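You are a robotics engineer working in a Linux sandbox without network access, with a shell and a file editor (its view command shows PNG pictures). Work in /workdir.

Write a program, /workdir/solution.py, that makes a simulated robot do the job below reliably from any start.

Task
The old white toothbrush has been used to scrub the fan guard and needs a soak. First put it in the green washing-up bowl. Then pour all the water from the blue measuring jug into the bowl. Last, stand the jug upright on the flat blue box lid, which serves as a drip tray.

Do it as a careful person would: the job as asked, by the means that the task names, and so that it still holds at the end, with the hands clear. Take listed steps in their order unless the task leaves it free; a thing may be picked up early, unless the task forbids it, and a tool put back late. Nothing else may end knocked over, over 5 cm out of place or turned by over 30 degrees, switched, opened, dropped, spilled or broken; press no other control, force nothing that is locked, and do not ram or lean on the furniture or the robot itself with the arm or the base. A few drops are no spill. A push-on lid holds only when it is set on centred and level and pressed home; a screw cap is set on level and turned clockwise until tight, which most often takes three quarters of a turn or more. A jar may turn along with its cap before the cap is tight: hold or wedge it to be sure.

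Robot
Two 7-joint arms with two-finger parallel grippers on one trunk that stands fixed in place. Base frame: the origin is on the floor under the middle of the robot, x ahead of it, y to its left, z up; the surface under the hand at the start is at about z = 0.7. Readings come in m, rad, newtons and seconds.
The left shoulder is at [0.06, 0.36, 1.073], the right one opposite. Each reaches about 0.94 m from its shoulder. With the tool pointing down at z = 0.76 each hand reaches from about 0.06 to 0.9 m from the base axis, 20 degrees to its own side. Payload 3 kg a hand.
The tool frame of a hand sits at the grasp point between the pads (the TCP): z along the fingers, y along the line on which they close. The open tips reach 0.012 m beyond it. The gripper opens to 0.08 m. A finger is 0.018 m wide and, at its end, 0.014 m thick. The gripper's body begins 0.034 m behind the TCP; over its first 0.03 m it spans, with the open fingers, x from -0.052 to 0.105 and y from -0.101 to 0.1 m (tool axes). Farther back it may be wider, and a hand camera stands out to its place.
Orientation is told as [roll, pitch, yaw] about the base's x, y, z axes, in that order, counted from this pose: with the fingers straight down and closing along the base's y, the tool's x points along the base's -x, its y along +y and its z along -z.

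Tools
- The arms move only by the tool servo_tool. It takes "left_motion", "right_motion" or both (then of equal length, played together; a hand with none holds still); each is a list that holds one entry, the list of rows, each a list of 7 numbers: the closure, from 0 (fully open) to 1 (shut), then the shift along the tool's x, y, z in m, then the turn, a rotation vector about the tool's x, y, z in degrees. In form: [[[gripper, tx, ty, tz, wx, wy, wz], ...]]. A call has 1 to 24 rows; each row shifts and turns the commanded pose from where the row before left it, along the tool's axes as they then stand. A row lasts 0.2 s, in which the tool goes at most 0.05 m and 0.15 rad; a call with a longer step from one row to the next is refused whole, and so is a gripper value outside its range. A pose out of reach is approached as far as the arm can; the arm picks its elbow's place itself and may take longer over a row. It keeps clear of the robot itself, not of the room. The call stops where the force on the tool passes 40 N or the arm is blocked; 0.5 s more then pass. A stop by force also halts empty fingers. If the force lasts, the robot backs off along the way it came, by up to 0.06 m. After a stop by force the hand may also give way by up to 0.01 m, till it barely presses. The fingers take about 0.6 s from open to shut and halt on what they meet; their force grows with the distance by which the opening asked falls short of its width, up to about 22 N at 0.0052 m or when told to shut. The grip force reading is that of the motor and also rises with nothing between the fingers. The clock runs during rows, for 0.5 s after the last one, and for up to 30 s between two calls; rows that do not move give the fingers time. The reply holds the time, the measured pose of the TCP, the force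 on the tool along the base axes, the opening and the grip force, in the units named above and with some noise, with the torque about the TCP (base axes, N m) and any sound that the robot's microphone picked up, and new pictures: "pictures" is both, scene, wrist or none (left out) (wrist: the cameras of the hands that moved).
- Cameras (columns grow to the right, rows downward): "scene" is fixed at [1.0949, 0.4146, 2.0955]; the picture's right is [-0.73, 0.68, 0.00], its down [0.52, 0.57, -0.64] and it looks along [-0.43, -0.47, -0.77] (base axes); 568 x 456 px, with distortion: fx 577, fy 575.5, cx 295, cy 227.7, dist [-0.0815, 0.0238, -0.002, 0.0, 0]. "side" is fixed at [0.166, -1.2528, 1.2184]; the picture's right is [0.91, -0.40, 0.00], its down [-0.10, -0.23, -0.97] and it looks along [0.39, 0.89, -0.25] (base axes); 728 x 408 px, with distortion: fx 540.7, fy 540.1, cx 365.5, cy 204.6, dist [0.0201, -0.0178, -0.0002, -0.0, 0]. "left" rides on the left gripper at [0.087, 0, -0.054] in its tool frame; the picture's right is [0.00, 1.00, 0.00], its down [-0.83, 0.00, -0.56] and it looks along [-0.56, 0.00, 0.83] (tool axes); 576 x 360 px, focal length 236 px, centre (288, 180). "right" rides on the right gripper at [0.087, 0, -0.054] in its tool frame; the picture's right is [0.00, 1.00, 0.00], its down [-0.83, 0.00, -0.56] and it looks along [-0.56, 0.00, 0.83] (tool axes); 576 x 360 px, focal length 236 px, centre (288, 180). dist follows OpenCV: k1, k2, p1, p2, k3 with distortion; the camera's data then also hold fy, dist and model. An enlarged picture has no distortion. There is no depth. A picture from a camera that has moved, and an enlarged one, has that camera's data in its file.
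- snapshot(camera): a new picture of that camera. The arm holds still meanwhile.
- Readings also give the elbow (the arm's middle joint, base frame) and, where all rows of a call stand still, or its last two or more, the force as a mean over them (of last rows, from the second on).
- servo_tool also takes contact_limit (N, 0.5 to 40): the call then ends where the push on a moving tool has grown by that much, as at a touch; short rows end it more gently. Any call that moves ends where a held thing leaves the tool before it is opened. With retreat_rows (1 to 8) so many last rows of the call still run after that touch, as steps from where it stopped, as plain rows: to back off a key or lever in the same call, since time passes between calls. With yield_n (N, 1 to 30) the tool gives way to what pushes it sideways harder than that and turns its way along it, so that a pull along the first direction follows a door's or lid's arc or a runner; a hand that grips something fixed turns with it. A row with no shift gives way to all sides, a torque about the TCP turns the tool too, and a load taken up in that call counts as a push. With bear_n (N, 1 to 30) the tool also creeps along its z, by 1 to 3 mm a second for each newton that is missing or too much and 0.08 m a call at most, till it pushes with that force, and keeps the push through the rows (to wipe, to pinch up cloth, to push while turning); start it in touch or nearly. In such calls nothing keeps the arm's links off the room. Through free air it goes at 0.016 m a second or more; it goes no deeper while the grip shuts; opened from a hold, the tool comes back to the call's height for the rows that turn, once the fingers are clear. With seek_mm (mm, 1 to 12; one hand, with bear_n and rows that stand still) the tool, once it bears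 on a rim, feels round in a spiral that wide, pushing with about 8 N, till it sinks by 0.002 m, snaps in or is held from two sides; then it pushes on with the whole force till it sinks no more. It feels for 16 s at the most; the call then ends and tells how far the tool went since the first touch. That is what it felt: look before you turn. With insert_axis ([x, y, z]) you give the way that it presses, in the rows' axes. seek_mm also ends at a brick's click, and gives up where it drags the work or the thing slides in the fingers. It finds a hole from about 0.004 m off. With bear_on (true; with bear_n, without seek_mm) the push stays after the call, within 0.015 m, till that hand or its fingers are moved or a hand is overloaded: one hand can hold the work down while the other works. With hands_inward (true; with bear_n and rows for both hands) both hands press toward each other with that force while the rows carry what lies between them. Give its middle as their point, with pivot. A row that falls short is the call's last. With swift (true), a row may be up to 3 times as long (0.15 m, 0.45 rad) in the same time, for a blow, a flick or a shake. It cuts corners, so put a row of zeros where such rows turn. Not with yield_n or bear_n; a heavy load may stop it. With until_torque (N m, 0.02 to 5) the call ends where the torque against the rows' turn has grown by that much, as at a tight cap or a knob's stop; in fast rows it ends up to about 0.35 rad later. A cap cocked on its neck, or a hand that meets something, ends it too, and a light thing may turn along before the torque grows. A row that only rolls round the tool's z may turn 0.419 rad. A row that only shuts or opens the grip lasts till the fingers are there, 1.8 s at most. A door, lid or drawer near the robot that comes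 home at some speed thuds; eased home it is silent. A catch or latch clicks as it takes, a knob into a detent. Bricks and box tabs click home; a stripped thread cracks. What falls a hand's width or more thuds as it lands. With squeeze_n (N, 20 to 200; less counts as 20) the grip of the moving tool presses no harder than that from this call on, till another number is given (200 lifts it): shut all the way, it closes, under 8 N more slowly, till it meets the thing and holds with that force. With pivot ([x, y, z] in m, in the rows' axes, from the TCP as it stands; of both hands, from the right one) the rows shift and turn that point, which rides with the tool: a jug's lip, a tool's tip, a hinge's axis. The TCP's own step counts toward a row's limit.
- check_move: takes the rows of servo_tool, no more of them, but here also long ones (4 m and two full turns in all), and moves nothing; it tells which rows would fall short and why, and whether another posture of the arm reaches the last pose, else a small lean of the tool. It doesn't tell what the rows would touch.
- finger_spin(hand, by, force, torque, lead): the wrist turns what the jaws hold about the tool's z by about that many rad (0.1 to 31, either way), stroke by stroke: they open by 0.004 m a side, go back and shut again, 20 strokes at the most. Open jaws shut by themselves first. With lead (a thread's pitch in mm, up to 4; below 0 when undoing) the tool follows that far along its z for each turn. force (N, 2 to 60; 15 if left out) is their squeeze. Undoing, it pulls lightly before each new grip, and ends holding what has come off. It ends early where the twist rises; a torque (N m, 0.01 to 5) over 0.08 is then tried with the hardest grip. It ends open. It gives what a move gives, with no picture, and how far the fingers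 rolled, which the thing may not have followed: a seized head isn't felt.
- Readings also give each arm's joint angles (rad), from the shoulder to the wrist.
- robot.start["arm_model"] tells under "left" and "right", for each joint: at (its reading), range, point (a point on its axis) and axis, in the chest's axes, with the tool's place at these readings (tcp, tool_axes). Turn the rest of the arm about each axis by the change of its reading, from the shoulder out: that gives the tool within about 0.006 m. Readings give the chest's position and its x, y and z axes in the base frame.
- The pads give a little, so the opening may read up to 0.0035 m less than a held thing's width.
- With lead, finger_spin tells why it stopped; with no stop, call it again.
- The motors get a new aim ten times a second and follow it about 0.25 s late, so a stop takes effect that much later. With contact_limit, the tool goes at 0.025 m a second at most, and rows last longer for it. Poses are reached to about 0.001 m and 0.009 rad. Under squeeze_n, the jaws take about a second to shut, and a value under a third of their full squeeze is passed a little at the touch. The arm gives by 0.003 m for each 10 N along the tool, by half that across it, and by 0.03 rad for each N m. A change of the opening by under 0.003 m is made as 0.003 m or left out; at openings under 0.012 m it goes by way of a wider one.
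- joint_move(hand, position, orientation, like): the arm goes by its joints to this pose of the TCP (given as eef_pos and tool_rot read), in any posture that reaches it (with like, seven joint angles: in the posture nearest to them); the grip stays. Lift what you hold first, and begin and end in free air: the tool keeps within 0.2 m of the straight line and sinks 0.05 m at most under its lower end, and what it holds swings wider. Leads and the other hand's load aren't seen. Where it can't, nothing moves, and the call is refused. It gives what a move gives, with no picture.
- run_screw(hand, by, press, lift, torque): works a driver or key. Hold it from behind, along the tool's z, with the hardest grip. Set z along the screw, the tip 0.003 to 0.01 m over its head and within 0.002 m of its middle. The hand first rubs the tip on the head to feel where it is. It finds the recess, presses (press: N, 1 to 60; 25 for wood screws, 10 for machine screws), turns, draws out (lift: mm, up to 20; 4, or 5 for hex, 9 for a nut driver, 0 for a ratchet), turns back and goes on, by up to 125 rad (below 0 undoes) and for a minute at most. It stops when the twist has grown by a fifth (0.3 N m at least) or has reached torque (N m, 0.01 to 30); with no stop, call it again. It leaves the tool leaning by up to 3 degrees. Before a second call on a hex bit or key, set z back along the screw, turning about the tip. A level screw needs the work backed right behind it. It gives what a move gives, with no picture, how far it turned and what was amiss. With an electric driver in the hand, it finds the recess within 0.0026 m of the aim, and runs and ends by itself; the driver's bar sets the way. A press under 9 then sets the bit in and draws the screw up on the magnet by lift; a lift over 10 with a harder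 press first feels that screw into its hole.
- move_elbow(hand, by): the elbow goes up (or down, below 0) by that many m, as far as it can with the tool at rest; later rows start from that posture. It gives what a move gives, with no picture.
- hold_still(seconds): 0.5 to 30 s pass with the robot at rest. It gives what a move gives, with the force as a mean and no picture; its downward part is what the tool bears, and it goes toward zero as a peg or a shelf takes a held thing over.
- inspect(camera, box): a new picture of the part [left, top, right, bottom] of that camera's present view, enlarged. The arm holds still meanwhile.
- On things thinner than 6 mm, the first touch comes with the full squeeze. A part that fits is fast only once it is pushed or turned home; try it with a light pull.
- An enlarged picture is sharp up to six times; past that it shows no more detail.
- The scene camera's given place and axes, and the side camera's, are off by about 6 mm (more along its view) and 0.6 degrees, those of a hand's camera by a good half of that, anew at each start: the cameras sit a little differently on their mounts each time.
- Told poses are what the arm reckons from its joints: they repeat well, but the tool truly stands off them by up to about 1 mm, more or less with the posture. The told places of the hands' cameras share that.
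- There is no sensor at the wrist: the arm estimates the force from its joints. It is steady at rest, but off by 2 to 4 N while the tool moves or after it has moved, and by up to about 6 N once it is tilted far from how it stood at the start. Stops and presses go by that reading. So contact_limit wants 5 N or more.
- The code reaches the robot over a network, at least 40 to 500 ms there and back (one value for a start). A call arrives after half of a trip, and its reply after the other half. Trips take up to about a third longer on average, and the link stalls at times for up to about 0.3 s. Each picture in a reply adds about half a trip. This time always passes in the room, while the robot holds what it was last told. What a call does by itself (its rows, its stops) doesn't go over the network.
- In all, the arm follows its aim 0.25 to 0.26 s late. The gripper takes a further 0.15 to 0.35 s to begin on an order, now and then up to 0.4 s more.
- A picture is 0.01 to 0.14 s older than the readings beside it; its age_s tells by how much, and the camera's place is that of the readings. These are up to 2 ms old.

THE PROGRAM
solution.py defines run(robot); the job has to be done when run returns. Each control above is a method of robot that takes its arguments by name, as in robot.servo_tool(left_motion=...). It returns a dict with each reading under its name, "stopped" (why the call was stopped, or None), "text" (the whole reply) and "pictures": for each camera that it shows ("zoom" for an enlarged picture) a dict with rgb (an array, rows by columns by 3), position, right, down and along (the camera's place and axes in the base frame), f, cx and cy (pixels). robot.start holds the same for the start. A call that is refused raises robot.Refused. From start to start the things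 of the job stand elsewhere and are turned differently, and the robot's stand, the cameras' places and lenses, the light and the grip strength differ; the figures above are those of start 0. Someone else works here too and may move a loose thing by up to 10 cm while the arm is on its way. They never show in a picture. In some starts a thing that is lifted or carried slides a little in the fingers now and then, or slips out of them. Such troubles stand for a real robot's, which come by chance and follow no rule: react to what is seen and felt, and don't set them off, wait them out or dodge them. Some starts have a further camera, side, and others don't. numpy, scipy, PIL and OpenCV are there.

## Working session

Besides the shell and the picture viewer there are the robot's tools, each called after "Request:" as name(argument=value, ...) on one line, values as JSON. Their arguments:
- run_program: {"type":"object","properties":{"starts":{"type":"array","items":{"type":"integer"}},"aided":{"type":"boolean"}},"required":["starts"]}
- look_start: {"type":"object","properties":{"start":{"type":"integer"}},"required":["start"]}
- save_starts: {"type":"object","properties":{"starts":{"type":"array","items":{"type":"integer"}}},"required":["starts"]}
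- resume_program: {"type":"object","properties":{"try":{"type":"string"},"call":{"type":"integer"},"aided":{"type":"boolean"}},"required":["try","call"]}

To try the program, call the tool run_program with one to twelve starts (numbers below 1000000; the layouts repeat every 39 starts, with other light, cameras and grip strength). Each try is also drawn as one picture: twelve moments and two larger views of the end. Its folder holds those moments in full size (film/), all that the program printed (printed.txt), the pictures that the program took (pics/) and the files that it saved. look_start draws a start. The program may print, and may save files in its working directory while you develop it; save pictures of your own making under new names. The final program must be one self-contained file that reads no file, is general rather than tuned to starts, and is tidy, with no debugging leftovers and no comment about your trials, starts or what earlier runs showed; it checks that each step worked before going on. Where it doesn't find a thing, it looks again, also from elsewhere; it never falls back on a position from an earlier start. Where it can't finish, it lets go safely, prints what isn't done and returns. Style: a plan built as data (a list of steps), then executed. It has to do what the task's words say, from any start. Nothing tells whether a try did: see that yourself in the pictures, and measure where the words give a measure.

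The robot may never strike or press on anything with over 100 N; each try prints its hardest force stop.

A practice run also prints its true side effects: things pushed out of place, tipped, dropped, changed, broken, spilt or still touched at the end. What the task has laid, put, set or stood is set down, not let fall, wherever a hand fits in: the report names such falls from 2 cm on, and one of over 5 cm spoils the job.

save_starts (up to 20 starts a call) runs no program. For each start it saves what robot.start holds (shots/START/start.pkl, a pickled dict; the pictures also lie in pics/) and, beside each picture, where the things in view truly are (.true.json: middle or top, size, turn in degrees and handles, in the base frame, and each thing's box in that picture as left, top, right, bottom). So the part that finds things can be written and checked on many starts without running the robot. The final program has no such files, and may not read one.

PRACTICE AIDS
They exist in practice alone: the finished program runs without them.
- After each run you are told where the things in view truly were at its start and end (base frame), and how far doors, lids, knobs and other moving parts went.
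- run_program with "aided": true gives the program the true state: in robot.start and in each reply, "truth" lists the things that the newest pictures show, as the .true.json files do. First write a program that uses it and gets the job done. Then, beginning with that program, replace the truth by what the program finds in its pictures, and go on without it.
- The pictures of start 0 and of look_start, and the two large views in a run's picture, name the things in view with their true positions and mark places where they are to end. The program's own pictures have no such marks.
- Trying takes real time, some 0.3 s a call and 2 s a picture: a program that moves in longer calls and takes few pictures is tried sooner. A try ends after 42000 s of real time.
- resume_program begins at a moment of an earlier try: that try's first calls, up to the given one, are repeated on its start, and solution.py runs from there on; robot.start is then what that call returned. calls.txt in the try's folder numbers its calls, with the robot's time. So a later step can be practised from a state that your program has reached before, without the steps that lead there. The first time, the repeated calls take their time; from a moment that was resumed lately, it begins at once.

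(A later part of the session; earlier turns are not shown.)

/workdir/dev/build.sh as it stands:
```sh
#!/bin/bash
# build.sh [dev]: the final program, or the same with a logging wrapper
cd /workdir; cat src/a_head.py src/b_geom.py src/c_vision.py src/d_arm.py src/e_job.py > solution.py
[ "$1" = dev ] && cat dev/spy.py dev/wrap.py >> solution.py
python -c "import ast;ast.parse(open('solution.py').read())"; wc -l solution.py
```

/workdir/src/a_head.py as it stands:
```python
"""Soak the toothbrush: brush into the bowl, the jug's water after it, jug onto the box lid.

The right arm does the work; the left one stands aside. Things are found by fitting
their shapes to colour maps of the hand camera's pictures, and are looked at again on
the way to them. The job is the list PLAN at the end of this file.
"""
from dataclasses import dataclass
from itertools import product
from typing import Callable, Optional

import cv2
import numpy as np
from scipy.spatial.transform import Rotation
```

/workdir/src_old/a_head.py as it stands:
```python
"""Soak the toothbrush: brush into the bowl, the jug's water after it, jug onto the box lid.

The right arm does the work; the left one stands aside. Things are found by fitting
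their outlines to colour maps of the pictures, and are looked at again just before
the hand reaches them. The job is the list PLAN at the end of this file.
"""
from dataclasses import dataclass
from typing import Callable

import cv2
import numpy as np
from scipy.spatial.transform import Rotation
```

```bash
cd /workdir && cat src/e_job.py
```

```text
# ---------------------------------------------------------------- finding and reaching the things

BENCH_VIEWS = [hand_down(0.42, -0.32, 1.22), hand_down(0.5, -0.45, 1.15, 90), hand_down(0.5, -0.1, 1.2),
               hand_down(0.5, -0.2, 1.15, -80)]
TABLE_VIEWS = [hand_down(0.66, -0.45, 1.2), hand_down(0.66, -0.52, 1.12, 90), hand_down(0.62, -0.25, 1.2), *BENCH_VIEWS]
PATCHES = {"bowl": BOWL, "lid": LID, "lap table": TABLE}
OBSTACLES = {"bowl": np.vstack([rounded_box(0.36 - inset, 0.32 - inset, 0.085 - inset / 3, z, 128)
                                for inset, z in [(0, BOWL_RIM_Z), (0.04, BOWL_RIM_Z), (0.07, BENCH_Z + 0.075), (0.09, BENCH_Z + 0.02)]]),
             "lid": rounded_box(0.40, 0.29, 0.045, LID_Z, 128),
             "lap table": rounded_box(TABLE_DEPTH + 0.02, 0.63, 0.03, TABLE_Z, 192),
             "jug": np.vstack([jug_rim(), JUG_HANDLE.points, circle(JUG_FOOT_RADIUS, 0.02)])}
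JUG_BODY = np.vstack([circle(JUG_RADIUS, -0.015), jug_rim() * [1.08, 1.08, 1.03]])
JUG_HANDLE_BOX = np.array(list(product((0.05, 0.102), (-0.016, 0.016), (0.02, 0.14))))


def around(pose, radius):
    return lambda points: np.linalg.norm(points[:, :2] - pose[:2, 3], axis=1) < radius


class Job:
    """The robot, and what it has seen and done so far."""

    def __init__(self, robot):
        self.robot = robot
        self.arm, self.spare_arm = Arm(robot, "right"), Arm(robot, "left")
        self.cast = None
        self.places = {}                            # the latest pose of each thing, by name
        self.tried = []                             # grasps that were blocked on the way in
        self.taken_at = None                        # the tool's pose when it took what it holds
        self.jug_hold = None                        # the tool's pose in the frame of the jug that it holds
        self.full_weight = None

    def holds_jug(self):
        return self.jug_hold is not None and self.arm.holds()

    def pace(self):
        return GENTLY if self.holds_jug() else {}

    def look(self):
        picture = self.robot.snapshot(camera=self.arm.side)["pictures"][self.arm.side]
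        if self.cast is None:
            self.cast = colour_cast(picture)
        hidden = [apply(self.arm.pose, finger_corners(self.arm.read("opening"), side)) for side in (1, -1)]
        if self.holds_jug():
            hidden += [apply(self.arm.pose @ np.linalg.inv(self.jug_hold), part) for part in (JUG_BODY, JUG_HANDLE_BOX)]
        return View(picture, self.cast, hidden)

    def behind_table_edge(self, points):
        return apply(np.linalg.inv(self.places["lap table"]), points)[..., 0] + TABLE_DEPTH / 2

    def on_bench(self, points):
        return (np.abs(points[:, :2] - [0.6, -0.2]) < [0.45, 0.7]).all(1) & (self.behind_table_edge(points) < 0.06)

    def on_table_front(self, points):
        return around(self.places["lap table"], 0.4)(points) & (np.abs(self.behind_table_edge(points) - 0.05) < 0.08)

    def sight(self, view, name):
        """The best sighting of a thing in a view: near its last place if it has one, else wherever it may be."""
        last = self.places.get(name)
        if name in PATCHES:
            return view.find_patch(PATCHES[name], last)
        if last is not None:
            areas = [(last[2, 3], around(last, 0.2))]
        else:
            areas = [(BENCH_Z, self.on_bench)] + [(TABLE_Z, self.on_table_front)] * (name == "brush")
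        return surest(view.find_outline(outline, z, area) for outline in (BRUSHES if name == "brush" else [JUG]) for z, area in areas)

    def search(self, name):
        """Looks from one viewpoint after another until sure where the thing is."""
        self.places.pop(name, None)
        best = Sighting(0.0)
        for viewpoint in TABLE_VIEWS if name in ("brush", "lap table") else BENCH_VIEWS:
            if viewpoint is not self.arm.aim:
                self.arm.follow(self.arm.route(viewpoint), **self.pace())
            best = surest([best, self.sight(self.look(), name)])
            if best.certainty > 1.3:
                break
        if best.certainty < 1:
            raise Trouble(f"the {name} is not to be seen")
        self.places[name] = best.pose

    def still_there(self, name):
        """Looks at a thing again and notes its place; tells whether that is about where it was."""
        sighting = self.sight(self.look(), name)
        last = self.places.pop(name)
        if sighting.certainty < 1:
            return False
        self.places[name] = sighting.pose
        move, spin = difference(last, sighting.pose)
        return np.linalg.norm(move) < 0.025 and np.degrees(np.linalg.norm(spin)) < 12

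    def home_in(self, name, choose, heights=()):
        """Comes down in stages towards the tool pose that `choose` picks at a thing, and returns that pose.

        It looks at each stage, and begins anew if the thing is not where it was.
        """
        for _ in range(3):
            if name not in self.places:
                self.search(name)
            target = choose(self)
            offset, entry = np.linalg.inv(self.places[name]) @ target, headroom(target)
            for height in [entry] + [height for height in heights if height < entry - 0.03]:
                self.arm.go(self.arm.route(above(target, height)), **(self.pace() if height == entry else GUARDED))
                if not self.still_there(name):
                    break
                target = self.places[name] @ offset
            else:
                return target
            self.arm.rise()
        raise Trouble(f"the {name} is not where it seemed to be")

    def obstacles(self, name):
        """Points on the other known things that stand higher than this one's foot."""
        points = np.vstack([apply(self.places[other], OBSTACLES[other]) for other in OBSTACLES if other in self.places and other != name])
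        return points[points[:, 2] > self.places[name][2, 3] + 0.01]

    def take(self, least, most):
        """Shuts the fingers on something of that width and lifts it."""
        opening, self.taken_at = self.arm.opening, self.arm.aim
        self.arm.open_to(0)
        if not least < self.arm.read("opening") < most:
            self.arm.open_to(opening)
            raise Trouble("the fingers did not close on what they should")
        stop = self.arm.rise(step=0.008)
        if stop:
            raise Trouble(stop)


# ---------------------------------------------------------------- the steps

PARKED = hand_down(0.35, 0.55, 1.2)
RELEASE_OPENING = 0.036
MOST_SLIDE = 0.045                                  # how far the jug can sink in the fingers and still be held
JUG_PINCH_RADIUS, JUG_WALL_SLOPE = 0.056, 3.7
POUR_HEADING, POUR_TILT = 70, 110


def park_spare_arm(job):
    job.spare_arm.go([PARKED])


def spare_arm_is_aside(job):
    return np.linalg.norm(job.spare_arm.pose[:3, 3] - PARKED[:3, 3]) < 0.05


def survey(job):
    for name in ("bowl", "lid", "lap table"):
        job.search(name)


def all_is_found(job):
    return all(name in job.places for name in PATCHES)


def choose_brush_grasp(job):
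    """The plainest grasp across the brush's handle that has room and is in reach; sets the opening for it."""
    brush, obstacles, options = job.places["brush"], job.obstacles("brush"), []
    for along, flip, skew, pitch, lean in product((0.028, 0.0, 0.055), (0, 180), (0, 20, -20, 40, -40, 55, -55),
                                                  (0, 11, -11, 22, -22), (0, 4, 8, 11)):
        opening = 0.034 + abs(skew) * 0.0007
        yaw = heading(brush[:3, 0]) + flip + skew
        grasp = shift(*apply(brush, along * X)) @ turn(Y, -lean) @ turn(Z, yaw) @ turn(Y, pitch) @ FINGERS_DOWN
        grasp[2, 3] += brush[2, 3] - min(apply(grasp, finger_corners(opening, side))[:, 2].min() for side in (1, -1))
        room = clearance(grasp, opening, obstacles)
        blocked = sum(np.linalg.norm(difference(grasp, other)[1]) < 0.3 for other in job.tried)
        cost = (abs(along - 0.028) * 40 + abs(skew) / 15 + abs(pitch) / 8 + lean / 20 + abs(tool_yaw(grasp) - 90) / 180
                + 200 * max(0.02 - room, 0) + 5 * blocked)
        if room > 0.005 and WRIST_YAWS[0] < tool_yaw(grasp) < WRIST_YAWS[1]:
            options.append((cost, opening, grasp))
    for _, opening, grasp in sorted(options, key=lambda option: option[0])[:20]:
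        farther = shift(x=0.008) @ grasp
        if job.arm.reaches([*job.arm.route(above(farther, headroom(farther))), farther]):
            job.arm.opening = opening
            return grasp
    raise Trouble("the hand can't get at the brush")


def pick_up_brush(job):
    job.search("brush")
    grasp = job.home_in("brush", choose_brush_grasp, heights=(0.10, 0.04))
    job.tried.append(grasp)
    job.arm.touch_down(grasp, slack=0.008)
    job.tried.pop()
    job.arm.go([above(job.arm.aim, 0.0015)])
    job.take(0.004, 0.025)


def holds_load(job):
    job.arm.wait(0.5)
    return job.arm.holds()


def choose_brush_place(job):
    """The hand on the bowl's floor, with the brush along the bowl and as central as the hand's camera allows."""
    bowl = job.places["bowl"]
    middle = apply(np.linalg.inv(job.taken_at), job.places["brush"][:3, 3])[0]
    return hand_down(*bowl[:2, 3], BOWL_FLOOR_Z + 0.012, wrap(heading(bowl[:3, 0]), 55, 180)) @ shift(x=min(-middle, 0.01))


def lay_brush_in_bowl(job):
    target = job.home_in("bowl", choose_brush_place)
    job.arm.touch_down(target, slack=0.02)
    job.arm.open_to(RELEASE_OPENING)
    job.arm.go([above(target, 0.22)], step=0.025)


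def brush_is_in_bowl(job):
    view, floor = job.look(), around(job.places["bowl"], 0.14)
    return surest(view.find_outline(outline, BOWL_FLOOR_Z, floor) for outline in BRUSHES).certainty >= 1


def choose_jug_grasp(job):
    """The pinch of the jug's wall beside its handle that has most room and is easiest on the arm."""
    job.arm.opening = 0.04
    obstacles, options = job.obstacles("jug"), []
    for from_handle, twist, depth in product((30, -30, 45, -45), (90, -90), (0.03, 0.025)):
        grasp = job.places["jug"] @ turn(Z, from_handle) @ hand_down(JUG_PINCH_RADIUS, 0, JUG_HEIGHT - depth, twist)
        room = clearance(grasp, job.arm.opening, obstacles)
        cramped = max(0.29 - np.linalg.norm(grasp[:2, 3] - SHOULDER), 0)
        blocked = sum(np.linalg.norm(difference(grasp, other)[1]) < 0.1 for other in job.tried)
        cost = (abs(from_handle) - 1000 * depth + abs(tool_yaw(grasp) - 45) / 50 + 400 * max(0.03 - room, 0)
                + 100 * (room < 0.0035) + 1000 * cramped + 50 * blocked)
        if WRIST_YAWS[0] < tool_yaw(grasp) < WRIST_YAWS[1]:
            options.append((cost, grasp))
    return min(options, key=lambda option: option[0])[1]


def pick_up_jug(job):
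    job.arm.rise()
    job.search("jug")
    grasp = job.home_in("jug", choose_jug_grasp, heights=(0.11,))
    job.tried.append(grasp)
    job.arm.go([above(grasp, 0.06), grasp], **GUARDED)
    job.tried.pop()
    hold = np.linalg.inv(job.places["jug"]) @ grasp
    tangent = np.cross(Z, hold[:3, 3]) / JUG_PINCH_RADIUS
    job.jug_hold = shift(*hold[:3, 3]) @ turn(tangent, JUG_WALL_SLOPE) @ shift(*-hold[:3, 3]) @ hold
    job.take(0.001, 0.009)


def pouring_pose(job, tilt):
    """The tool's pose with the jug tipped by that much, its lip low over the bowl's middle and its foot over the rim."""
    tipped = turn(Z, POUR_HEADING + 180) @ turn(Y, -tilt)
    foot_under_lip = max(-apply(tipped, -JUG_FOOT_RADIUS * X - JUG_LIP)[2], 0)
    lip = job.places["bowl"][:3, 3] + (BOWL_RIM_Z + 0.035 + foot_under_lip) * Z + np.interp(tilt, [0, 45], [0.07, 0]) * direction(POUR_HEADING)
    # The jug tips in a plane between its lip and the pinch, so that its weight doesn't twist it in the fingers.
    return shift(*lip) @ tipped @ shift(*-JUG_LIP) @ turn(Z, -0.55 * heading(job.jug_hold[:3, 3])) @ job.jug_hold


def make_room_to_swing(job):
    """Raises the jug clear of the bowl and draws it back from the lap table."""
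    job.arm.rise(step=GENTLY["step"])
    lacking = job.behind_table_edge((job.arm.aim @ np.linalg.inv(job.jug_hold))[:3, 3]) + 0.22
    if lacking > 0:
        job.arm.go([shift(x=-lacking) @ job.arm.aim], **GENTLY)


def pour(job):
    arm = job.arm
    make_room_to_swing(job)
    job.home_in("bowl", lambda job: pouring_pose(job, 0))
    path = [pouring_pose(job, tilt) for tilt in range(0, POUR_TILT + 1, 5)]
    arm.go(path[:1], **GENTLY)
    if job.full_weight is None:
        job.full_weight = arm.weigh()
    try:
        arm.go(path, spin=2.5)
        weights = [arm.wait(1.5), arm.wait(1.5)]
        while weights[-2] - weights[-1] > 0.1:
            weights.append(arm.wait(1.5))
    finally:
        reached = np.argmin([np.linalg.norm(difference(arm.aim, pose)[1]) for pose in path])
        arm.follow(path[reached::-1], spin=6)


def jug_is_lighter(job):
    return job.full_weight - job.arm.weigh() > 1.0 and job.holds_jug()


def choose_jug_place(job):
    yaw = np.clip(tool_yaw(job.arm.aim), -20, 100) - tool_yaw(job.jug_hold)
    return placed(*job.places["lid"][:2, 3], LID_Z, yaw) @ job.jug_hold


def stand_jug_on_lid(job):
    make_room_to_swing(job)
    job.arm.touch_down(job.home_in("lid", choose_jug_place), slack=MOST_SLIDE)
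    job.arm.open_to(RELEASE_OPENING)
    job.arm.rise()


def jug_is_on_lid(job):
    view = job.look()
    lid = job.sight(view, "lid").pose
    jug = view.find_outline(JUG_FOOT, LID_Z, around(lid, 0.2))
    return jug.certainty >= 1 and (np.abs(apply(np.linalg.inv(lid), jug.pose[:3, 3])[:2]) < [0.14, 0.09]).all()


def let_go(job):
    """Puts what the hand still holds back where it was taken, and draws the hand away."""
    if job.arm.holds():
        job.arm.go(job.arm.route(above(job.taken_at, headroom(job.taken_at))), **job.pace())
        job.arm.touch_down(job.taken_at, slack=MOST_SLIDE)
        job.arm.open_to(RELEASE_OPENING)
    job.arm.rise()


# ---------------------------------------------------------------- the plan

@dataclass
class Step:
    name: str
    action: Callable
    check: Callable
    pick_up: Optional["Step"] = None                # the step to do again if the hand has lost its load


PICK_UP_BRUSH = Step("pick up the toothbrush", pick_up_brush, holds_load)
PICK_UP_JUG = Step("pick up the jug", pick_up_jug, holds_load)
PLAN = [
    Step("move the left arm aside", park_spare_arm, spare_arm_is_aside),
    Step("find the bowl, the lid and the lap table", survey, all_is_found),
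    PICK_UP_BRUSH,
    Step("lay the toothbrush in the bowl", lay_brush_in_bowl, brush_is_in_bowl, PICK_UP_BRUSH),
    PICK_UP_JUG,
    Step("pour the water into the bowl", pour, jug_is_lighter, PICK_UP_JUG),
    Step("stand the jug on the lid", stand_jug_on_lid, jug_is_on_lid, PICK_UP_JUG),
]
MAX_SETBACKS = 5                                    # for each step


def run(robot):
    job, todo, setbacks = Job(robot), list(PLAN), []
    while todo and setbacks.count(todo[0].name) < MAX_SETBACKS:
        step = todo[0]
        try:
            step.action(job)
            if not step.check(job):
                raise Trouble("the check afterwards failed")
            todo.pop(0)
        except (Trouble, robot.Refused) as trouble:
            print(f"Setback while trying to {step.name}: {trouble}")
            setbacks.append(step.name)
            job.arm.rise()
            if step.pick_up and not job.arm.holds():
                todo.insert(0, step.pick_up)
    if not todo:
        print("Done: the toothbrush soaks in the bowl and the jug stands on the lid.")
        return
    try:
        let_go(job)
    except (Trouble, robot.Refused) as trouble:
        print(f"Could not put the load down, so the hand keeps hold of it: {trouble}")
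    print("Not done: " + "; ".join(step.name for step in todo) + ".")
```

```bash
cd /workdir && dev/build.sh dev && cat dev/spy.py dev/wrap.py && cat dev/last.sh && ls runs | tail -20
```

```text
845 solution.py
import pickle
class Spy:
    """wraps the robot: logs truth changes, keeps pictures"""
    def __init__(s,robot):
        s._r=robot; s.start=robot.start; s.Refused=robot.Refused; s.T={}; s.n=0; s.tag=''; s.last=robot.start; s.note(robot.start,'start')
    def note(s,r,name):
        if 'time' in r: s.last=r
        for t in r.get('truth',[]):
            if t['name'] not in ('old toothbrush','measuring jug','washing up bowl','box lid'): continue
            o=s.T.get(t['name']); s.T[t['name']]=t
            if o and not (s.tag in ('pour','tipped','poured') and t['name']=='old toothbrush') and (np.linalg.norm(np.subtract(o['centre'],t['centre']))>0.008 or abs(wrap(o['yaw']-t['yaw']))>6) and not (s.last['right_grip_force']>5 and np.linalg.norm(np.subtract(t['centre'],s.last['right_eef_pos']))<0.13):
                print('  MOVED',s.tag,name,s.last['time'],t['name'],o['centre'],o['yaw'],'->',t['centre'],t['yaw'],t['tilt'],'hand',s.last['right_eef_pos'])
        if r.get('stopped') and 'as much as was asked' not in r['stopped']: print('  STOP',s.tag,s.last['time'],r['stopped'][:100],s.last['right_eef_pos'])
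        for cam,pic in r.get('pictures',{}).items():
            if name!='start':
                pickle.dump(dict(pic=pic,T=dict(s.T),r={k:v for k,v in s.last.items() if k not in('pictures','arm_model')}),open(f'k{s.n:02d}_{s.tag}_{cam}.pkl','wb')); s.n+=1
    def __getattr__(s,name):
        f=getattr(s._r,name)
        def g(**kw):
            r=f(**kw); s.note(r,name); return r
        return g

_run=run; LOG=[]
def run(robot):
    robot=Spy(robot); NAMES={'brush':'old toothbrush','jug':'measuring jug','bowl':'washing up bowl','lid':'box lid'}
    sight=Job.sight
    def logged(self,view,name):
        s=sight(self,view,name); t=robot.T.get(NAMES.get(name)); e=''; odd=s.certainty<1.35
        if s.pose is not None:
            if t:
                P=placed(*t['centre'][:2],0,t['yaw'])@shift(-0.0135*(name=='jug')); d=np.linalg.inv(P)@s.pose
                e='err %.0f %.0f %.0f'%(d[0,3]*1000,d[1,3]*1000,wrap(heading(d[:3,0]),0,180 if name in PATCHES else 360))
                odd|=np.hypot(d[0,3],d[1,3])>(0.02 if name in PATCHES else 0.011) or abs(wrap(heading(d[:3,0]),0,180))>5
            else: e='at %.3f %.3f %.2f %.0f'%(*s.pose[:3,3],heading(s.pose[:3,0]))
        if odd: print('  see k%d %s %.2f %s'%(robot.n-1,name,s.certainty,e))
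        return s
    Job.sight=logged
    td=Arm.touch_down
    def touch(self,target,slack):
        try: td(self,target,slack)
        finally: LOG.append('t%+.0f'%((self.pose[2,3]-target[2,3])*1000))
    Arm.touch_down=touch
    wg=Arm.weigh
    def weigh(self):
        w=wg(self); LOG.append('w%.1f'%w); return w
    Arm.weigh=weigh
    tk=Job.take
    def take(self,a,b):
        p=self.arm.aim; LOG.append('take(y%.0f,l%.0f%s)'%(tool_yaw(p),np.degrees(np.arccos(min(1,-p[2,2]))),'' if self.jug_hold is None else ',p%.0f'%heading(self.jug_hold[:3,3])))
        tk(self,a,b); LOG.append('o%.1f'%(self.arm.read('opening')*1000))
    Job.take=take
    def tagged(f):
        def g(job):
            robot.tag=f.__name__.replace('_',''); return f(job)
        return g
    for step in PLAN: step.action=tagged(step.action); step.check=tagged(step.check)
    _run(robot); print(' ',*LOG)
#!/bin/bash
# print the logs of the last batch
N=$(ls -d /workdir/runs/* | sed 's/.*runs\///; s/_.*//' | sort -n | tail -1)
for D in /workdir/runs/${1:-$N}_*; do echo "--- $(basename $D)"; grep -E "${2:-.}" $D/printed.txt | cut -c1-${3:-190}; done
015_start0
016_start0
017_start11
018_start11
018_start21
018_start8
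019_start15
019_start6
020_start56
020_start57
020_start58
020_start62
020_start63
020_start64
020_start65
020_start66
020_start68
020_start69
020_start70
020_start71
```

Request:
run_program(starts=[62,63,69,72,73,74,75,76,77], aided=true)

```text
start 62: the program ran to its end; ended at 166 s after 65 calls; force stops 0; side effects: none; picture: runs/021_start62/film.png
truly, at the start (base frame, m): old toothbrush middle [0.848, -0.441, 0.963], turned -85.0 degrees; washing up bowl middle [0.52, -0.63, 0.775], turned -90.0 degrees; measuring jug middle [0.581, -0.279, 0.772], turned -100.0 degrees; box lid middle [0.486, 0.09, 0.712], turned -119.0 degrees; fifth rim clip of the small front guard middle [0.805, 0.096, 0.779], turned to 70.0 degrees (shut 0.0, open 70.0)
truly, at the end (base frame, m): old toothbrush middle [0.533, -0.606, 0.719], turned -72.0 degrees; washing up bowl middle [0.52, -0.63, 0.775], turned -90.0 degrees; measuring jug middle [0.487, 0.076, 0.792], turned -78.0 degrees; box lid middle [0.486, 0.09, 0.712], turned -119.0 degrees
truly, parts that move: fifth rim clip of the small front guard turns from 0 (shut) to 70 (open) degrees: 70 at the start, 70 to 70 on the way, 70 at the end; motor shaft turns from 0 (shut) to 360 (open) degrees: 0 at the start, 0 to 0 on the way, 0 at the end; right leg of the lap table turns from 0 (shut) to 97 (open) degrees: -0 at the start, -0 to -0 on the way, -0 at the end; fourth rim clip of the large front guard turns from 0 (shut) to 70 (open) degrees: 70 at the start, 70 to 70 on the way, 70 at the end; fourth rim clip of the small front guard turns from 0 (shut) to 70 (open) degrees: 70 at the start, 70 to 70 on the way, 70 at the end
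  see k9 jug 1.29 err -7 -8 4
  see k10 jug 1.27 err -5 3 -2
Done: the toothbrush soaks in the bowl and the jug stands on the lid.
  t+1 take(y94,l4) o11.5 t+5 take(y-42,l0,p-30) o2.8 w3.8 w-2.1 t-2

start 63: the program ran to its end; ended at 199 s after 75 calls; force stops 0; side effects: none; picture: runs/021_start63/film.png
truly, at the start (base frame, m): old toothbrush middle [0.848, -0.392, 0.963], turned -85.0 degrees; washing up bowl middle [0.52, -0.58, 0.775], turned -90.0 degrees; measuring jug middle [0.644, -0.175, 0.772], turned -125.0 degrees; box lid middle [0.462, 0.18, 0.712], turned -82.0 degrees
truly, at the end (base frame, m): old toothbrush middle [0.512, -0.536, 0.718], turned -134.0 degrees; washing up bowl middle [0.52, -0.58, 0.775], turned -90.0 degrees; measuring jug middle [0.442, 0.166, 0.792], turned -126.0 degrees; box lid middle [0.462, 0.18, 0.712], turned -82.0 degrees
truly, parts that move: motor shaft turns from 0 (shut) to 360 (open) degrees: 0 at the start, 0 to 0 on the way, 0 at the end; right leg of the lap table turns from 0 (shut) to 97 (open) degrees: -0 at the start, -0 to -0 on the way, -0 at the end; fourth rim clip of the large front guard turns from 0 (shut) to 70 (open) degrees: 70 at the start, 70 to 70 on the way, 70 at the end; fifth rim clip of the small front guard turns from 0 (shut) to 70 (open) degrees: 70 at the start, 70 to 70 on the way, 70 at the end; left leg of the lap table turns from 0 (shut) to 97 (open) degrees: -0 at the start, -0 to -0 on the way, -0 at the end; fourth rim clip of the small front guard turns from 0 (shut) to 70 (open) degrees: 70 at the start, 70 to 70 on the way, 70 at the end
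  see k9 jug 1.14 err -8 6 1
  see k10 jug 0.90 err -12 3 -7
  see k13 jug 1.77 err -5 -6 5
Done: the toothbrush soaks in the bowl and the jug stands on the lid.
  t+0 take(y95,l8) o11.2 t+6 take(y0,l0,p30) o2.8 w7.2 w1.4 t-1

start 69: the program ran to its end; ended at 170 s after 65 calls; force stops 0; side effects: none; picture: runs/021_start69/film.png
truly, at the start (base frame, m): old toothbrush middle [0.798, -0.441, 0.963], turned -85.0 degrees; washing up bowl middle [0.47, -0.63, 0.775], turned -90.0 degrees; measuring jug middle [0.374, -0.326, 0.772], turned -102.0 degrees; box lid middle [0.392, 0.148, 0.712], turned 91.0 degrees; fifth rim clip of the small front guard middle [0.755, 0.096, 0.779], turned to 70.0 degrees (shut 0.0, open 70.0)
truly, at the end (base frame, m): old toothbrush middle [0.449, -0.6, 0.719], turned -127.0 degrees; washing up bowl middle [0.47, -0.63, 0.775], turned -90.0 degrees; measuring jug middle [0.386, 0.14, 0.792], turned -132.0 degrees; box lid middle [0.392, 0.148, 0.712], turned 92.0 degrees
truly, parts that move: fifth rim clip of the small front guard turns from 0 (shut) to 70 (open) degrees: 70 at the start, 70 to 70 on the way, 70 at the end; motor shaft turns from 0 (shut) to 360 (open) degrees: 0 at the start, 0 to 0 on the way, -0 at the end; right leg of the lap table turns from 0 (shut) to 97 (open) degrees: -0 at the start, -0 to -0 on the way, -0 at the end; fourth rim clip of the small front guard turns from 0 (shut) to 70 (open) degrees: 70 at the start, 70 to 70 on the way, 70 at the end
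Done: the toothbrush soaks in the bowl and the jug stands on the lid.
  t-0 take(y94,l0) o11.5 t+8 take(y18,l0,p30) o2.9 w5.6 w0.2 t+13

start 72: the program ran to its end; ended at 185 s after 62 calls; force stops 0; side effects: none; picture: runs/021_start72/film.png
truly, at the start (base frame, m): old toothbrush middle [0.798, -0.441, 0.963], turned -85.0 degrees; washing up bowl middle [0.47, -0.63, 0.775], turned -90.0 degrees; measuring jug middle [0.404, -0.338, 0.772], turned -78.0 degrees; box lid middle [0.464, 0.111, 0.712], turned -102.0 degrees
truly, at the end (base frame, m): old toothbrush middle [0.465, -0.59, 0.718], turned -113.0 degrees; washing up bowl middle [0.47, -0.63, 0.775], turned -90.0 degrees; measuring jug middle [0.456, 0.097, 0.792], turned -128.0 degrees; box lid middle [0.464, 0.111, 0.712], turned -102.0 degrees; fifth rim clip of the small front guard middle [0.755, 0.096, 0.779], turned to 70.0 degrees (shut 0.0, open 70.0)
truly, parts that move: motor shaft turns from 0 (shut) to 360 (open) degrees: 0 at the start, 0 to 0 on the way, -0 at the end; right leg of the lap table turns from 0 (shut) to 97 (open) degrees: -0 at the start, -0 to -0 on the way, -0 at the end; fourth rim clip of the large front guard turns from 0 (shut) to 70 (open) degrees: 70 at the start, 70 to 70 on the way, 70 at the end; fifth rim clip of the small front guard turns from 0 (shut) to 70 (open) degrees: 70 at the start, 70 to 70 on the way, 70 at the end; fourth rim clip of the small front guard turns from 0 (shut) to 70 (open) degrees: 70 at the start, 70 to 70 on the way, 70 at the end
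Done: the toothbrush soaks in the bowl and the jug stands on the lid.
  t+0 take(y95,l0) o11.6 t+1 take(y43,l0,p30) o3.9 w9.1 w2.9 t-1

start 73: the program ran to its end; ended at 191 s after 66 calls; force stops 0; side effects: none; picture: runs/021_start73/film.png
truly, at the start (base frame, m): old toothbrush middle [0.748, -0.442, 0.963], turned -85.0 degrees; washing up bowl middle [0.42, -0.63, 0.775], turned -90.0 degrees; measuring jug middle [0.593, -0.318, 0.772], turned -63.0 degrees; box lid middle [0.422, 0.047, 0.712], turned 102.0 degrees
truly, at the end (base frame, m): old toothbrush middle [0.422, -0.585, 0.718], turned -47.0 degrees; washing up bowl middle [0.42, -0.63, 0.775], turned -90.0 degrees; measuring jug middle [0.424, 0.036, 0.792], turned -80.0 degrees; box lid middle [0.422, 0.047, 0.712], turned 102.0 degrees; fifth rim clip of the small front guard middle [0.706, 0.096, 0.779], turned to 70.0 degrees (shut 0.0, open 70.0)
truly, parts that move: motor shaft turns from 0 (shut) to 360 (open) degrees: 0 at the start, 0 to 0 on the way, -0 at the end; right leg of the lap table turns from 0 (shut) to 97 (open) degrees: -0 at the start, -0 to -0 on the way, -0 at the end; fifth rim clip of the small front guard turns from 0 (shut) to 70 (open) degrees: 70 at the start, 70 to 70 on the way, 70 at the end; fourth rim clip of the small front guard turns from 0 (shut) to 70 (open) degrees: 70 at the start, 70 to 70 on the way, 70 at the end
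  see k8 jug 1.12 err -5 9 -1
  see k10 jug 1.69 err -10 5 0
  see k11 jug 1.45 err -6 10 -2
Done: the toothbrush soaks in the bowl and the jug stands on the lid.
  t-0 take(y95,l0) o11.6 t+1 take(y-5,l0,p-30) o4.2 w8.5 w0.6 t+1

start 74: the program ran to its end; ended at 171 s after 64 calls; force stops 0; side effects: none; picture: runs/021_start74/film.png
truly, at the start (base frame, m): old toothbrush middle [0.798, -0.492, 0.963], turned -85.0 degrees; washing up bowl middle [0.479, -0.649, 0.775], turned -179.0 degrees; measuring jug middle [0.644, -0.363, 0.772], turned -104.0 degrees; box lid middle [0.463, 0.146, 0.712], turned 71.0 degrees
truly, at the end (base frame, m): old toothbrush middle [0.498, -0.648, 0.719], turned 162.0 degrees; washing up bowl middle [0.479, -0.649, 0.775], turned -179.0 degrees; measuring jug middle [0.444, 0.133, 0.792], turned -129.0 degrees; box lid middle [0.463, 0.146, 0.712], turned 71.0 degrees; fifth rim clip of the small front guard middle [0.755, 0.046, 0.779], turned to 70.0 degrees (shut 0.0, open 70.0)
truly, parts that move: motor shaft turns from 0 (shut) to 360 (open) degrees: 0 at the start, 0 to 0 on the way, 0 at the end; right leg of the lap table turns from 0 (shut) to 97 (open) degrees: -0 at the start, -0 to -0 on the way, -0 at the end; fourth rim clip of the large front guard turns from 0 (shut) to 70 (open) degrees: 70 at the start, 70 to 70 on the way, 70 at the end; left leg of the lap table turns from 0 (shut) to 97 (open) degrees: -0 at the start, -0 to -0 on the way, -0 at the end; fifth rim clip of the small front guard turns from 0 (shut) to 70 (open) degrees: 70 at the start, 70 to 70 on the way, 70 at the end; fourth rim clip of the small front guard turns from 0 (shut) to 70 (open) degrees: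 70 at the start, 70 to 70 on the way, 70 at the end
Done: the toothbrush soaks in the bowl and the jug stands on the lid.
  t-1 take(y95,l0) o11.6 t+1 take(y16,l0,p30) o3.2 w6.2 w2.4 t-1

start 75: the program ran to its end; ended at 182 s after 70 calls; force stops 0; side effects: none; picture: runs/021_start75/film.png
truly, at the start (base frame, m): old toothbrush middle [0.798, -0.441, 0.963], turned -85.0 degrees; washing up bowl middle [0.47, -0.63, 0.775], turned -90.0 degrees; measuring jug middle [0.6, -0.33, 0.772], turned -97.0 degrees; box lid middle [0.436, 0.158, 0.712], turned -104.0 degrees
truly, at the end (base frame, m): old toothbrush middle [0.458, -0.597, 0.719], turned -134.0 degrees; washing up bowl middle [0.47, -0.63, 0.775], turned -90.0 degrees; measuring jug middle [0.423, 0.146, 0.792], turned -130.0 degrees; box lid middle [0.436, 0.158, 0.712], turned -104.0 degrees; fifth rim clip of the small front guard middle [0.755, 0.096, 0.779], turned to 70.0 degrees (shut 0.0, open 70.0)
truly, parts that move: motor shaft turns from 0 (shut) to 360 (open) degrees: 0 at the start, 0 to 0 on the way, -0 at the end; right leg of the lap table turns from 0 (shut) to 97 (open) degrees: -0 at the start, -0 to -0 on the way, -0 at the end; fifth rim clip of the small front guard turns from 0 (shut) to 70 (open) degrees: 70 at the start, 70 to 70 on the way, 70 at the end; fourth rim clip of the small front guard turns from 0 (shut) to 70 (open) degrees: 70 at the start, 70 to 70 on the way, 70 at the end
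  see k8 jug 1.25 err -2 3 -0
  see k9 jug 1.16 err -5 7 -1
  see k10 jug 1.10 err 4 5 -2
  see k11 jug 1.11 err 1 2 -2
Done: the toothbrush soaks in the bowl and the jug stands on the lid.
  t+1 take(y95,l0) o11.8 t+1 take(y23,l0,p30) o2.9 w4.0 w1.2 t-0

start 76: the program ran to its end; ended at 188 s after 64 calls; force stops 0; side effects: none; picture: runs/021_start76/film.png
truly, at the start (base frame, m): old toothbrush middle [0.798, -0.441, 0.963], turned -85.0 degrees; washing up bowl middle [0.47, -0.63, 0.775], turned -90.0 degrees; measuring jug middle [0.54, -0.332, 0.772], turned 110.0 degrees; box lid middle [0.437, 0.001, 0.712], turned -165.0 degrees
truly, at the end (base frame, m): old toothbrush middle [0.45, -0.597, 0.719], turned -129.0 degrees; washing up bowl middle [0.47, -0.63, 0.775], turned -90.0 degrees; measuring jug middle [0.423, 0.009, 0.792], turned 161.0 degrees; box lid middle [0.437, 0.001, 0.712], turned -165.0 degrees
truly, parts that move: motor shaft turns from 0 (shut) to 360 (open) degrees: 0 at the start, 0 to 0 on the way, 0 at the end; right leg of the lap table turns from 0 (shut) to 97 (open) degrees: -0 at the start, -0 to -0 on the way, -0 at the end; fifth rim clip of the small front guard turns from 0 (shut) to 70 (open) degrees: 70 at the start, 70 to 70 on the way, 70 at the end
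Done: the toothbrush soaks in the bowl and the jug stands on the lid.
  t-0 take(y95,l0) o11.8 t+1 take(y53,l0,p30) o4.5 w6.6 w3.4 t-0

start 77: the program ran to its end; ended at 198 s after 76 calls; force stops 0; side effects: none; picture: runs/021_start77/film.png
truly, at the start (base frame, m): old toothbrush middle [0.848, -0.442, 0.963], turned -85.0 degrees; washing up bowl middle [0.52, -0.63, 0.775], turned -90.0 degrees; measuring jug middle [0.592, -0.297, 0.772], turned -13.0 degrees; box lid middle [0.439, 0.075, 0.712], turned 92.0 degrees
truly, at the end (base frame, m): old toothbrush middle [0.509, -0.601, 0.719], turned -113.0 degrees; washing up bowl middle [0.52, -0.63, 0.775], turned -90.0 degrees; measuring jug middle [0.426, 0.062, 0.792], turned -125.0 degrees; box lid middle [0.439, 0.075, 0.712], turned 92.0 degrees
truly, parts that move: motor shaft turns from 0 (shut) to 360 (open) degrees: 0 at the start, 0 to 0 on the way, 0 at the end; right leg of the lap table turns from 0 (shut) to 97 (open) degrees: -0 at the start, -0 to -0 on the way, -0 at the end; fifth rim clip of the small front guard turns from 0 (shut) to 70 (open) degrees: 70 at the start, 70 to 70 on the way, 70 at the end; left leg of the lap table turns from 0 (shut) to 97 (open) degrees: -0 at the start, -0 to -0 on the way, -0 at the end
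  see k8 jug 1.33 err -7 -4 -1
  STOP pickupjug 89.4 stopped in row 10 (right hand): the held thing left the tool; the commanded pose is now the measured [0.634, -0.2839, 0.8805]
Setback while trying to pick up the jug: stopped in row 10 (right hand): the held thing left the tool; the commanded pose is now the measured one
Done: the toothbrush soaks in the bowl and the jug stands on the lid.
  t-0 take(y94,l4) o11.5 t+4 take(y107,l0,p30) take(y114,l0,p30) o4.6 w6.2 w1.8 t+3
```

```bash
cd /workdir && ls runs | tail -10 && cat runs/021_start77/printed.txt && cat runs/021_start77/calls.txt | cut -c1-200 | sed -n 25,55p && ls runs/021_start77
```

```text
020_start71
021_start62
021_start63
021_start69
021_start72
021_start73
021_start74
021_start75
021_start76
021_start77
  see k8 jug 1.33 err -7 -4 -1
  STOP pickupjug 89.4 stopped in row 10 (right hand): the held thing left the tool; the commanded pose is now the measured [0.634, -0.2839, 0.8805]
Setback while trying to pick up the jug: stopped in row 10 (right hand): the held thing left the tool; the commanded pose is now the measured one
Done: the toothbrush soaks in the bowl and the jug stands on the lid.
  t-0 take(y94,l4) o11.5 t+4 take(y107,l0,p30) take(y114,l0,p30) o4.6 w6.2 w1.8 t+3
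25 57.5 s servo_tool
26 59.1 s servo_tool
27 62.1 s servo_tool
28 62.2 s snapshot
29 65.3 s servo_tool
30 69.0 s servo_tool
31 69.1 s snapshot
32 73.8 s servo_tool
33 73.8 s snapshot
34 80.1 s servo_tool
35 80.2 s snapshot
36 85.4 s servo_tool
37 87.0 s servo_tool
38 89.4 s servo_tool
39 92.2 s servo_tool
40 93.5 s servo_tool
41 97.9 s servo_tool
42 98.0 s snapshot
43 102.8 s servo_tool
44 102.9 s snapshot
45 109.1 s servo_tool
46 109.2 s snapshot
47 114.5 s servo_tool
48 116.2 s servo_tool
49 120.6 s servo_tool
50 125.0 s servo_tool
51 126.0 s hold_still
52 127.4 s servo_tool
53 129.0 s servo_tool
54 132.8 s servo_tool
55 136.5 s servo_tool
calls.txt
film
film.png
k00_survey_right.pkl
k01_survey_right.pkl
k02_survey_right.pkl
k03_pickupbrush_right.pkl
k04_pickupbrush_right.pkl
k05_pickupbrush_right.pkl
k06_laybrushinbowl_right.pkl
k07_brushisinbowl_right.pkl
k08_pickupjug_right.pkl
k09_pickupjug_right.pkl
k10_pickupjug_right.pkl
k11_pickupjug_right.pkl
k12_pickupjug_right.pkl
k13_pickupjug_right.pkl
k14_pour_right.pkl
k15_standjugonlid_right.pkl
k16_jugisonlid_right.pkl
pics
printed.txt
solution.py
```

View /workdir/runs/021_start77/film.png

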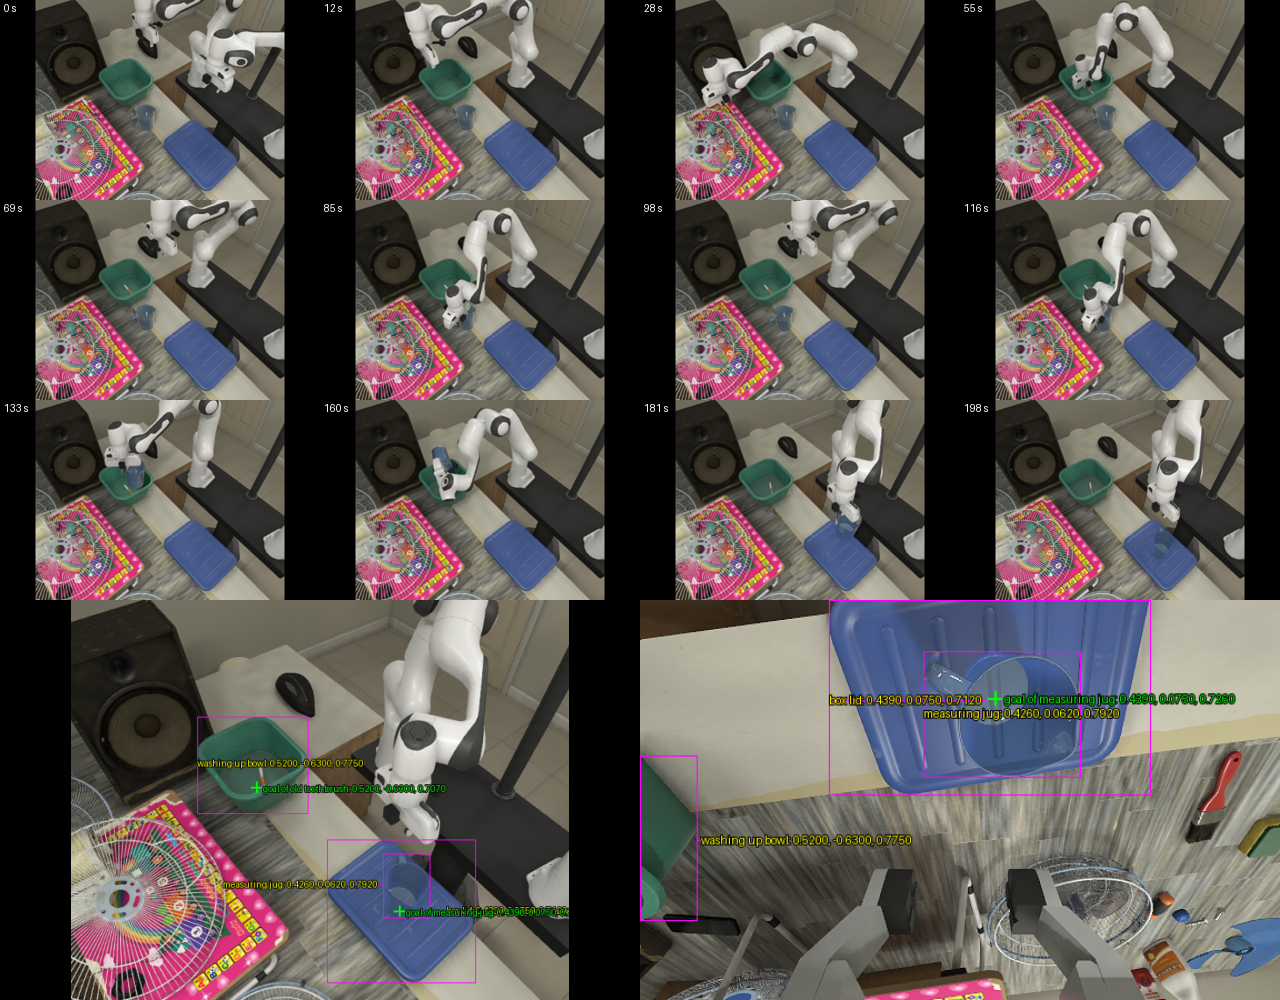

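```bash
cd /workdir && cat runs/014_start8/calls.txt | head -30 && cat runs/014_start8/printed.txt | cut -c1-220 | head -30
```

```text
1 4.7 s servo_tool
2 6.7 s servo_tool
3 6.9 s snapshot
4 7.2 s snapshot
5 7.5 s snapshot
6 10.3 s servo_tool
7 10.5 s snapshot
8 14.7 s servo_tool
9 14.9 s snapshot
10 16.7 s servo_tool
11 16.9 s snapshot
12 18.7 s servo_tool
13 21.0 s servo_tool
14 22.5 s servo_tool
15 24.4 s servo_tool
16 27.2 s servo_tool
17 28.4 s hold_still
18 28.6 s snapshot
19 30.4 s servo_tool
20 32.9 s servo_tool
21 37.0 s servo_tool
22 37.2 s snapshot
23 37.5 s snapshot
24 41.7 s servo_tool
25 41.9 s snapshot
26 43.3 s servo_tool
  STOP tblift 27.2 stopped in row 12 (right hand): the held thing left the tool; the commanded pose is now the measured [0.8001, -0.419, 1.0352]
  MOVED tblift hold_still 28.4 old toothbrush [0.769, -0.407, 0.952] -74.0 -> [0.662, -0.545, 0.706] -83.0 90 hand [0.8001, -0.419, 1.0353]
tb grip 0.0115 0.0 24.4
  STOP tb100 43.3 stopped in row 4 (right hand): the force on the tool passed its limit at 64 N (the readings are from [0.6718, -0.5741, 0.8125]
Traceback (most recent call last):
  File "solution.py", line 202, in run
    A.go(shift(-h*0.25 if lean else 0,0,h)@G); look('tb%d'%(h*1000))
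    ~~~~^^^^^^^^^^^^^^^^^^^^^^^^^^^^^^^^^^^^^
  File "solution.py", line 151, in go
    raise Trouble(stop)
<run_path>.Trouble: stopped in row 4 (right hand): the force on the tool passed its limit at 64 N (the readings are from after the stop); the commanded pose is now the measured one
```

Request:
resume_program(try="014_start8", call=17, aided=true)

```text
start 8: the program ran to its end; ended at 836 s after 358 calls; force stops 0; side effects: none; picture: runs/022_start8/film.png
truly, at the start (base frame, m): old toothbrush middle [0.798, -0.392, 0.963], turned -85.0 degrees; washing up bowl middle [0.462, -0.53, 0.775], turned 87.0 degrees; measuring jug middle [0.438, -0.217, 0.772], turned 57.0 degrees; box lid middle [0.439, 0.178, 0.712], turned 115.0 degrees
truly, at the end (base frame, m): old toothbrush middle [0.662, -0.545, 0.706], turned -83.0 degrees; washing up bowl middle [0.462, -0.53, 0.775], turned 87.0 degrees; measuring jug middle [0.438, -0.217, 0.772], turned 57.0 degrees; box lid middle [0.439, 0.178, 0.712], turned 115.0 degrees; old speaker cabinet middle [0.721, -0.939, 0.97], turned -92.0 degrees; black phone middle [0.862, -0.64, 0.704], turned -110.0 degrees; fourth rim clip of the large front guard middle [0.992, -0.585, 0.789], turned to 70.0 degrees (shut 0.0, open 70.0); motor shaft middle [0.953, -0.333, 1.02], turned to -0.0 degrees (shut 0.0, open 360.0); right leg of the lap table middle [0.968, -0.446, 0.766], turned to -0.0 degrees (shut 0.0, open 97.0)
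truly, parts that move: motor shaft turns from 0 (shut) to 360 (open) degrees: 0 at the start, 0 to 0 on the way, -0 at the end; right leg of the lap table turns from 0 (shut) to 97 (open) degrees: -0 at the start, -0 to -0 on the way, -0 at the end; fourth rim clip of the large front guard turns from 0 (shut) to 70 (open) degrees: 70 at the start, 70 to 70 on the way, 70 at the end; fan speed dial turns from 0 (shut) to 90 (open) degrees: 0 at the start, 0 to 0.3 on the way, 0.2 at the end; left leg of the lap table turns from 0 (shut) to 97 (open) degrees: -0 at the start, -0 to -0 on the way, -0 at the end; first rim clip of the small front guard turns from 0 (shut) to 70 (open) degrees: 70 at the start, 70 to 70 on the way, 70 at the end
2 8 0
  see k47 brush 0.67 err 37 21 49
  see k48 brush 1.14 err 10 12 0
  see k49 brush 1.29 err -3 3 -0
  see k50 brush 1.05 err -277 218 -139
  see k51 brush 0.98 err -567 -104 104
  see k52 brush 0.91 err -50 14 109
  see k53 brush 1.09 err -279 291 -102
  see k54 brush 1.10 err -264 232 -141
  see k55 brush 1.33 err 12 8 0
  see k56 brush 1.34 err 15 8 0
  see k57 brush 0.70 err 54 9 -175
Setback while trying to pick up the toothbrush: the brush is not where it seemed to be
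  see k58 brush 1.11 err 11 12 0
  see k59 brush 1.12 err 4 4 0
  see k60 brush 1.14 err -223 253 -146
  see k61 brush 0.95 err -240 282 -148
  see k62 brush 0.88 err -101 -2 175
  see k63 brush 1.05 err -261 301 -102
  see k64 brush 1.08 err -263 233 -142
  see k65 brush 1.23 err -368 292 -49
  see k66 brush 1.07 err -196 336 -62
Setback while trying to pick up the toothbrush: the hand can't get at the brush
  see k67 brush 1.20 err 10 12 -0
  see k68 brush 1.35 err 3 4 -0
  see k69 brush 1.20 err 14 7 0
  see k70 brush 1.39 err 10 8 1
  see k71 brush 0.72 err -26 -36 -153
  see k72 brush 1.17 err 11 12 -0
  see k73 brush 1.34 err 3 3 0
  see k74 brush 1.35 err 11 7 1
  see k75 brush 1.28 err 13 7 0
  see k76 brush 0.71 err -25 -37 -152
  see k77 brush 1.15 err 11 12 0
  see k78 brush 1.27 err -1 3 0
  see k79 brush 1.03 err -273 245 179
  see k80 brush 0.97 err -567 -105 104
  see k81 brush 0.89 err -300 108 112
  see k82 brush 0.97 err -74 156 180
  see k83 brush 0.96 err -210 185 -16
  see k84 brush 1.31 err 11 8 0
  see k85 brush 1.32 err 8 8 0
  see k86 brush 0.72 err -28 -37 -152
Setback while trying to pick up the toothbrush: the brush is not where it seemed to be
  see k87 brush 1.16 err 10 13 1
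  see k89 brush 1.17 err 13 8 0
  see k90 brush 1.34 err 10 8 1
  see k91 brush 0.68 err -26 -37 -151
  see k92 brush 1.13 err 10 13 1
  see k94 brush 1.13 err 12 8 1
  see k95 brush 1.30 err 8 8 1
  see k96 brush 0.72 err -28 -37 -152
  see k97 brush 1.12 err 11 13 0
  see k98 brush 1.14 err -5 4 0
  see k99 brush 1.02 err -248 244 178
  see k100 brush 0.98 err -565 -106 104
  see k101 brush 0.87 err -71 103 123
  see k102 brush 0.89 err -339 243 -4
  see k103 brush 0.96 err -305 213 -150
  see k105 brush 1.28 err 11 8 0
  see k106 brush 0.64 err 53 9 -177
Setback while trying to pick up the toothbrush: the brush is not where it seemed to be
Not done: pick up the toothbrush; lay the toothbrush in the bowl; pick up the jug; pour the water into the bowl; stand the jug on the lid.
```

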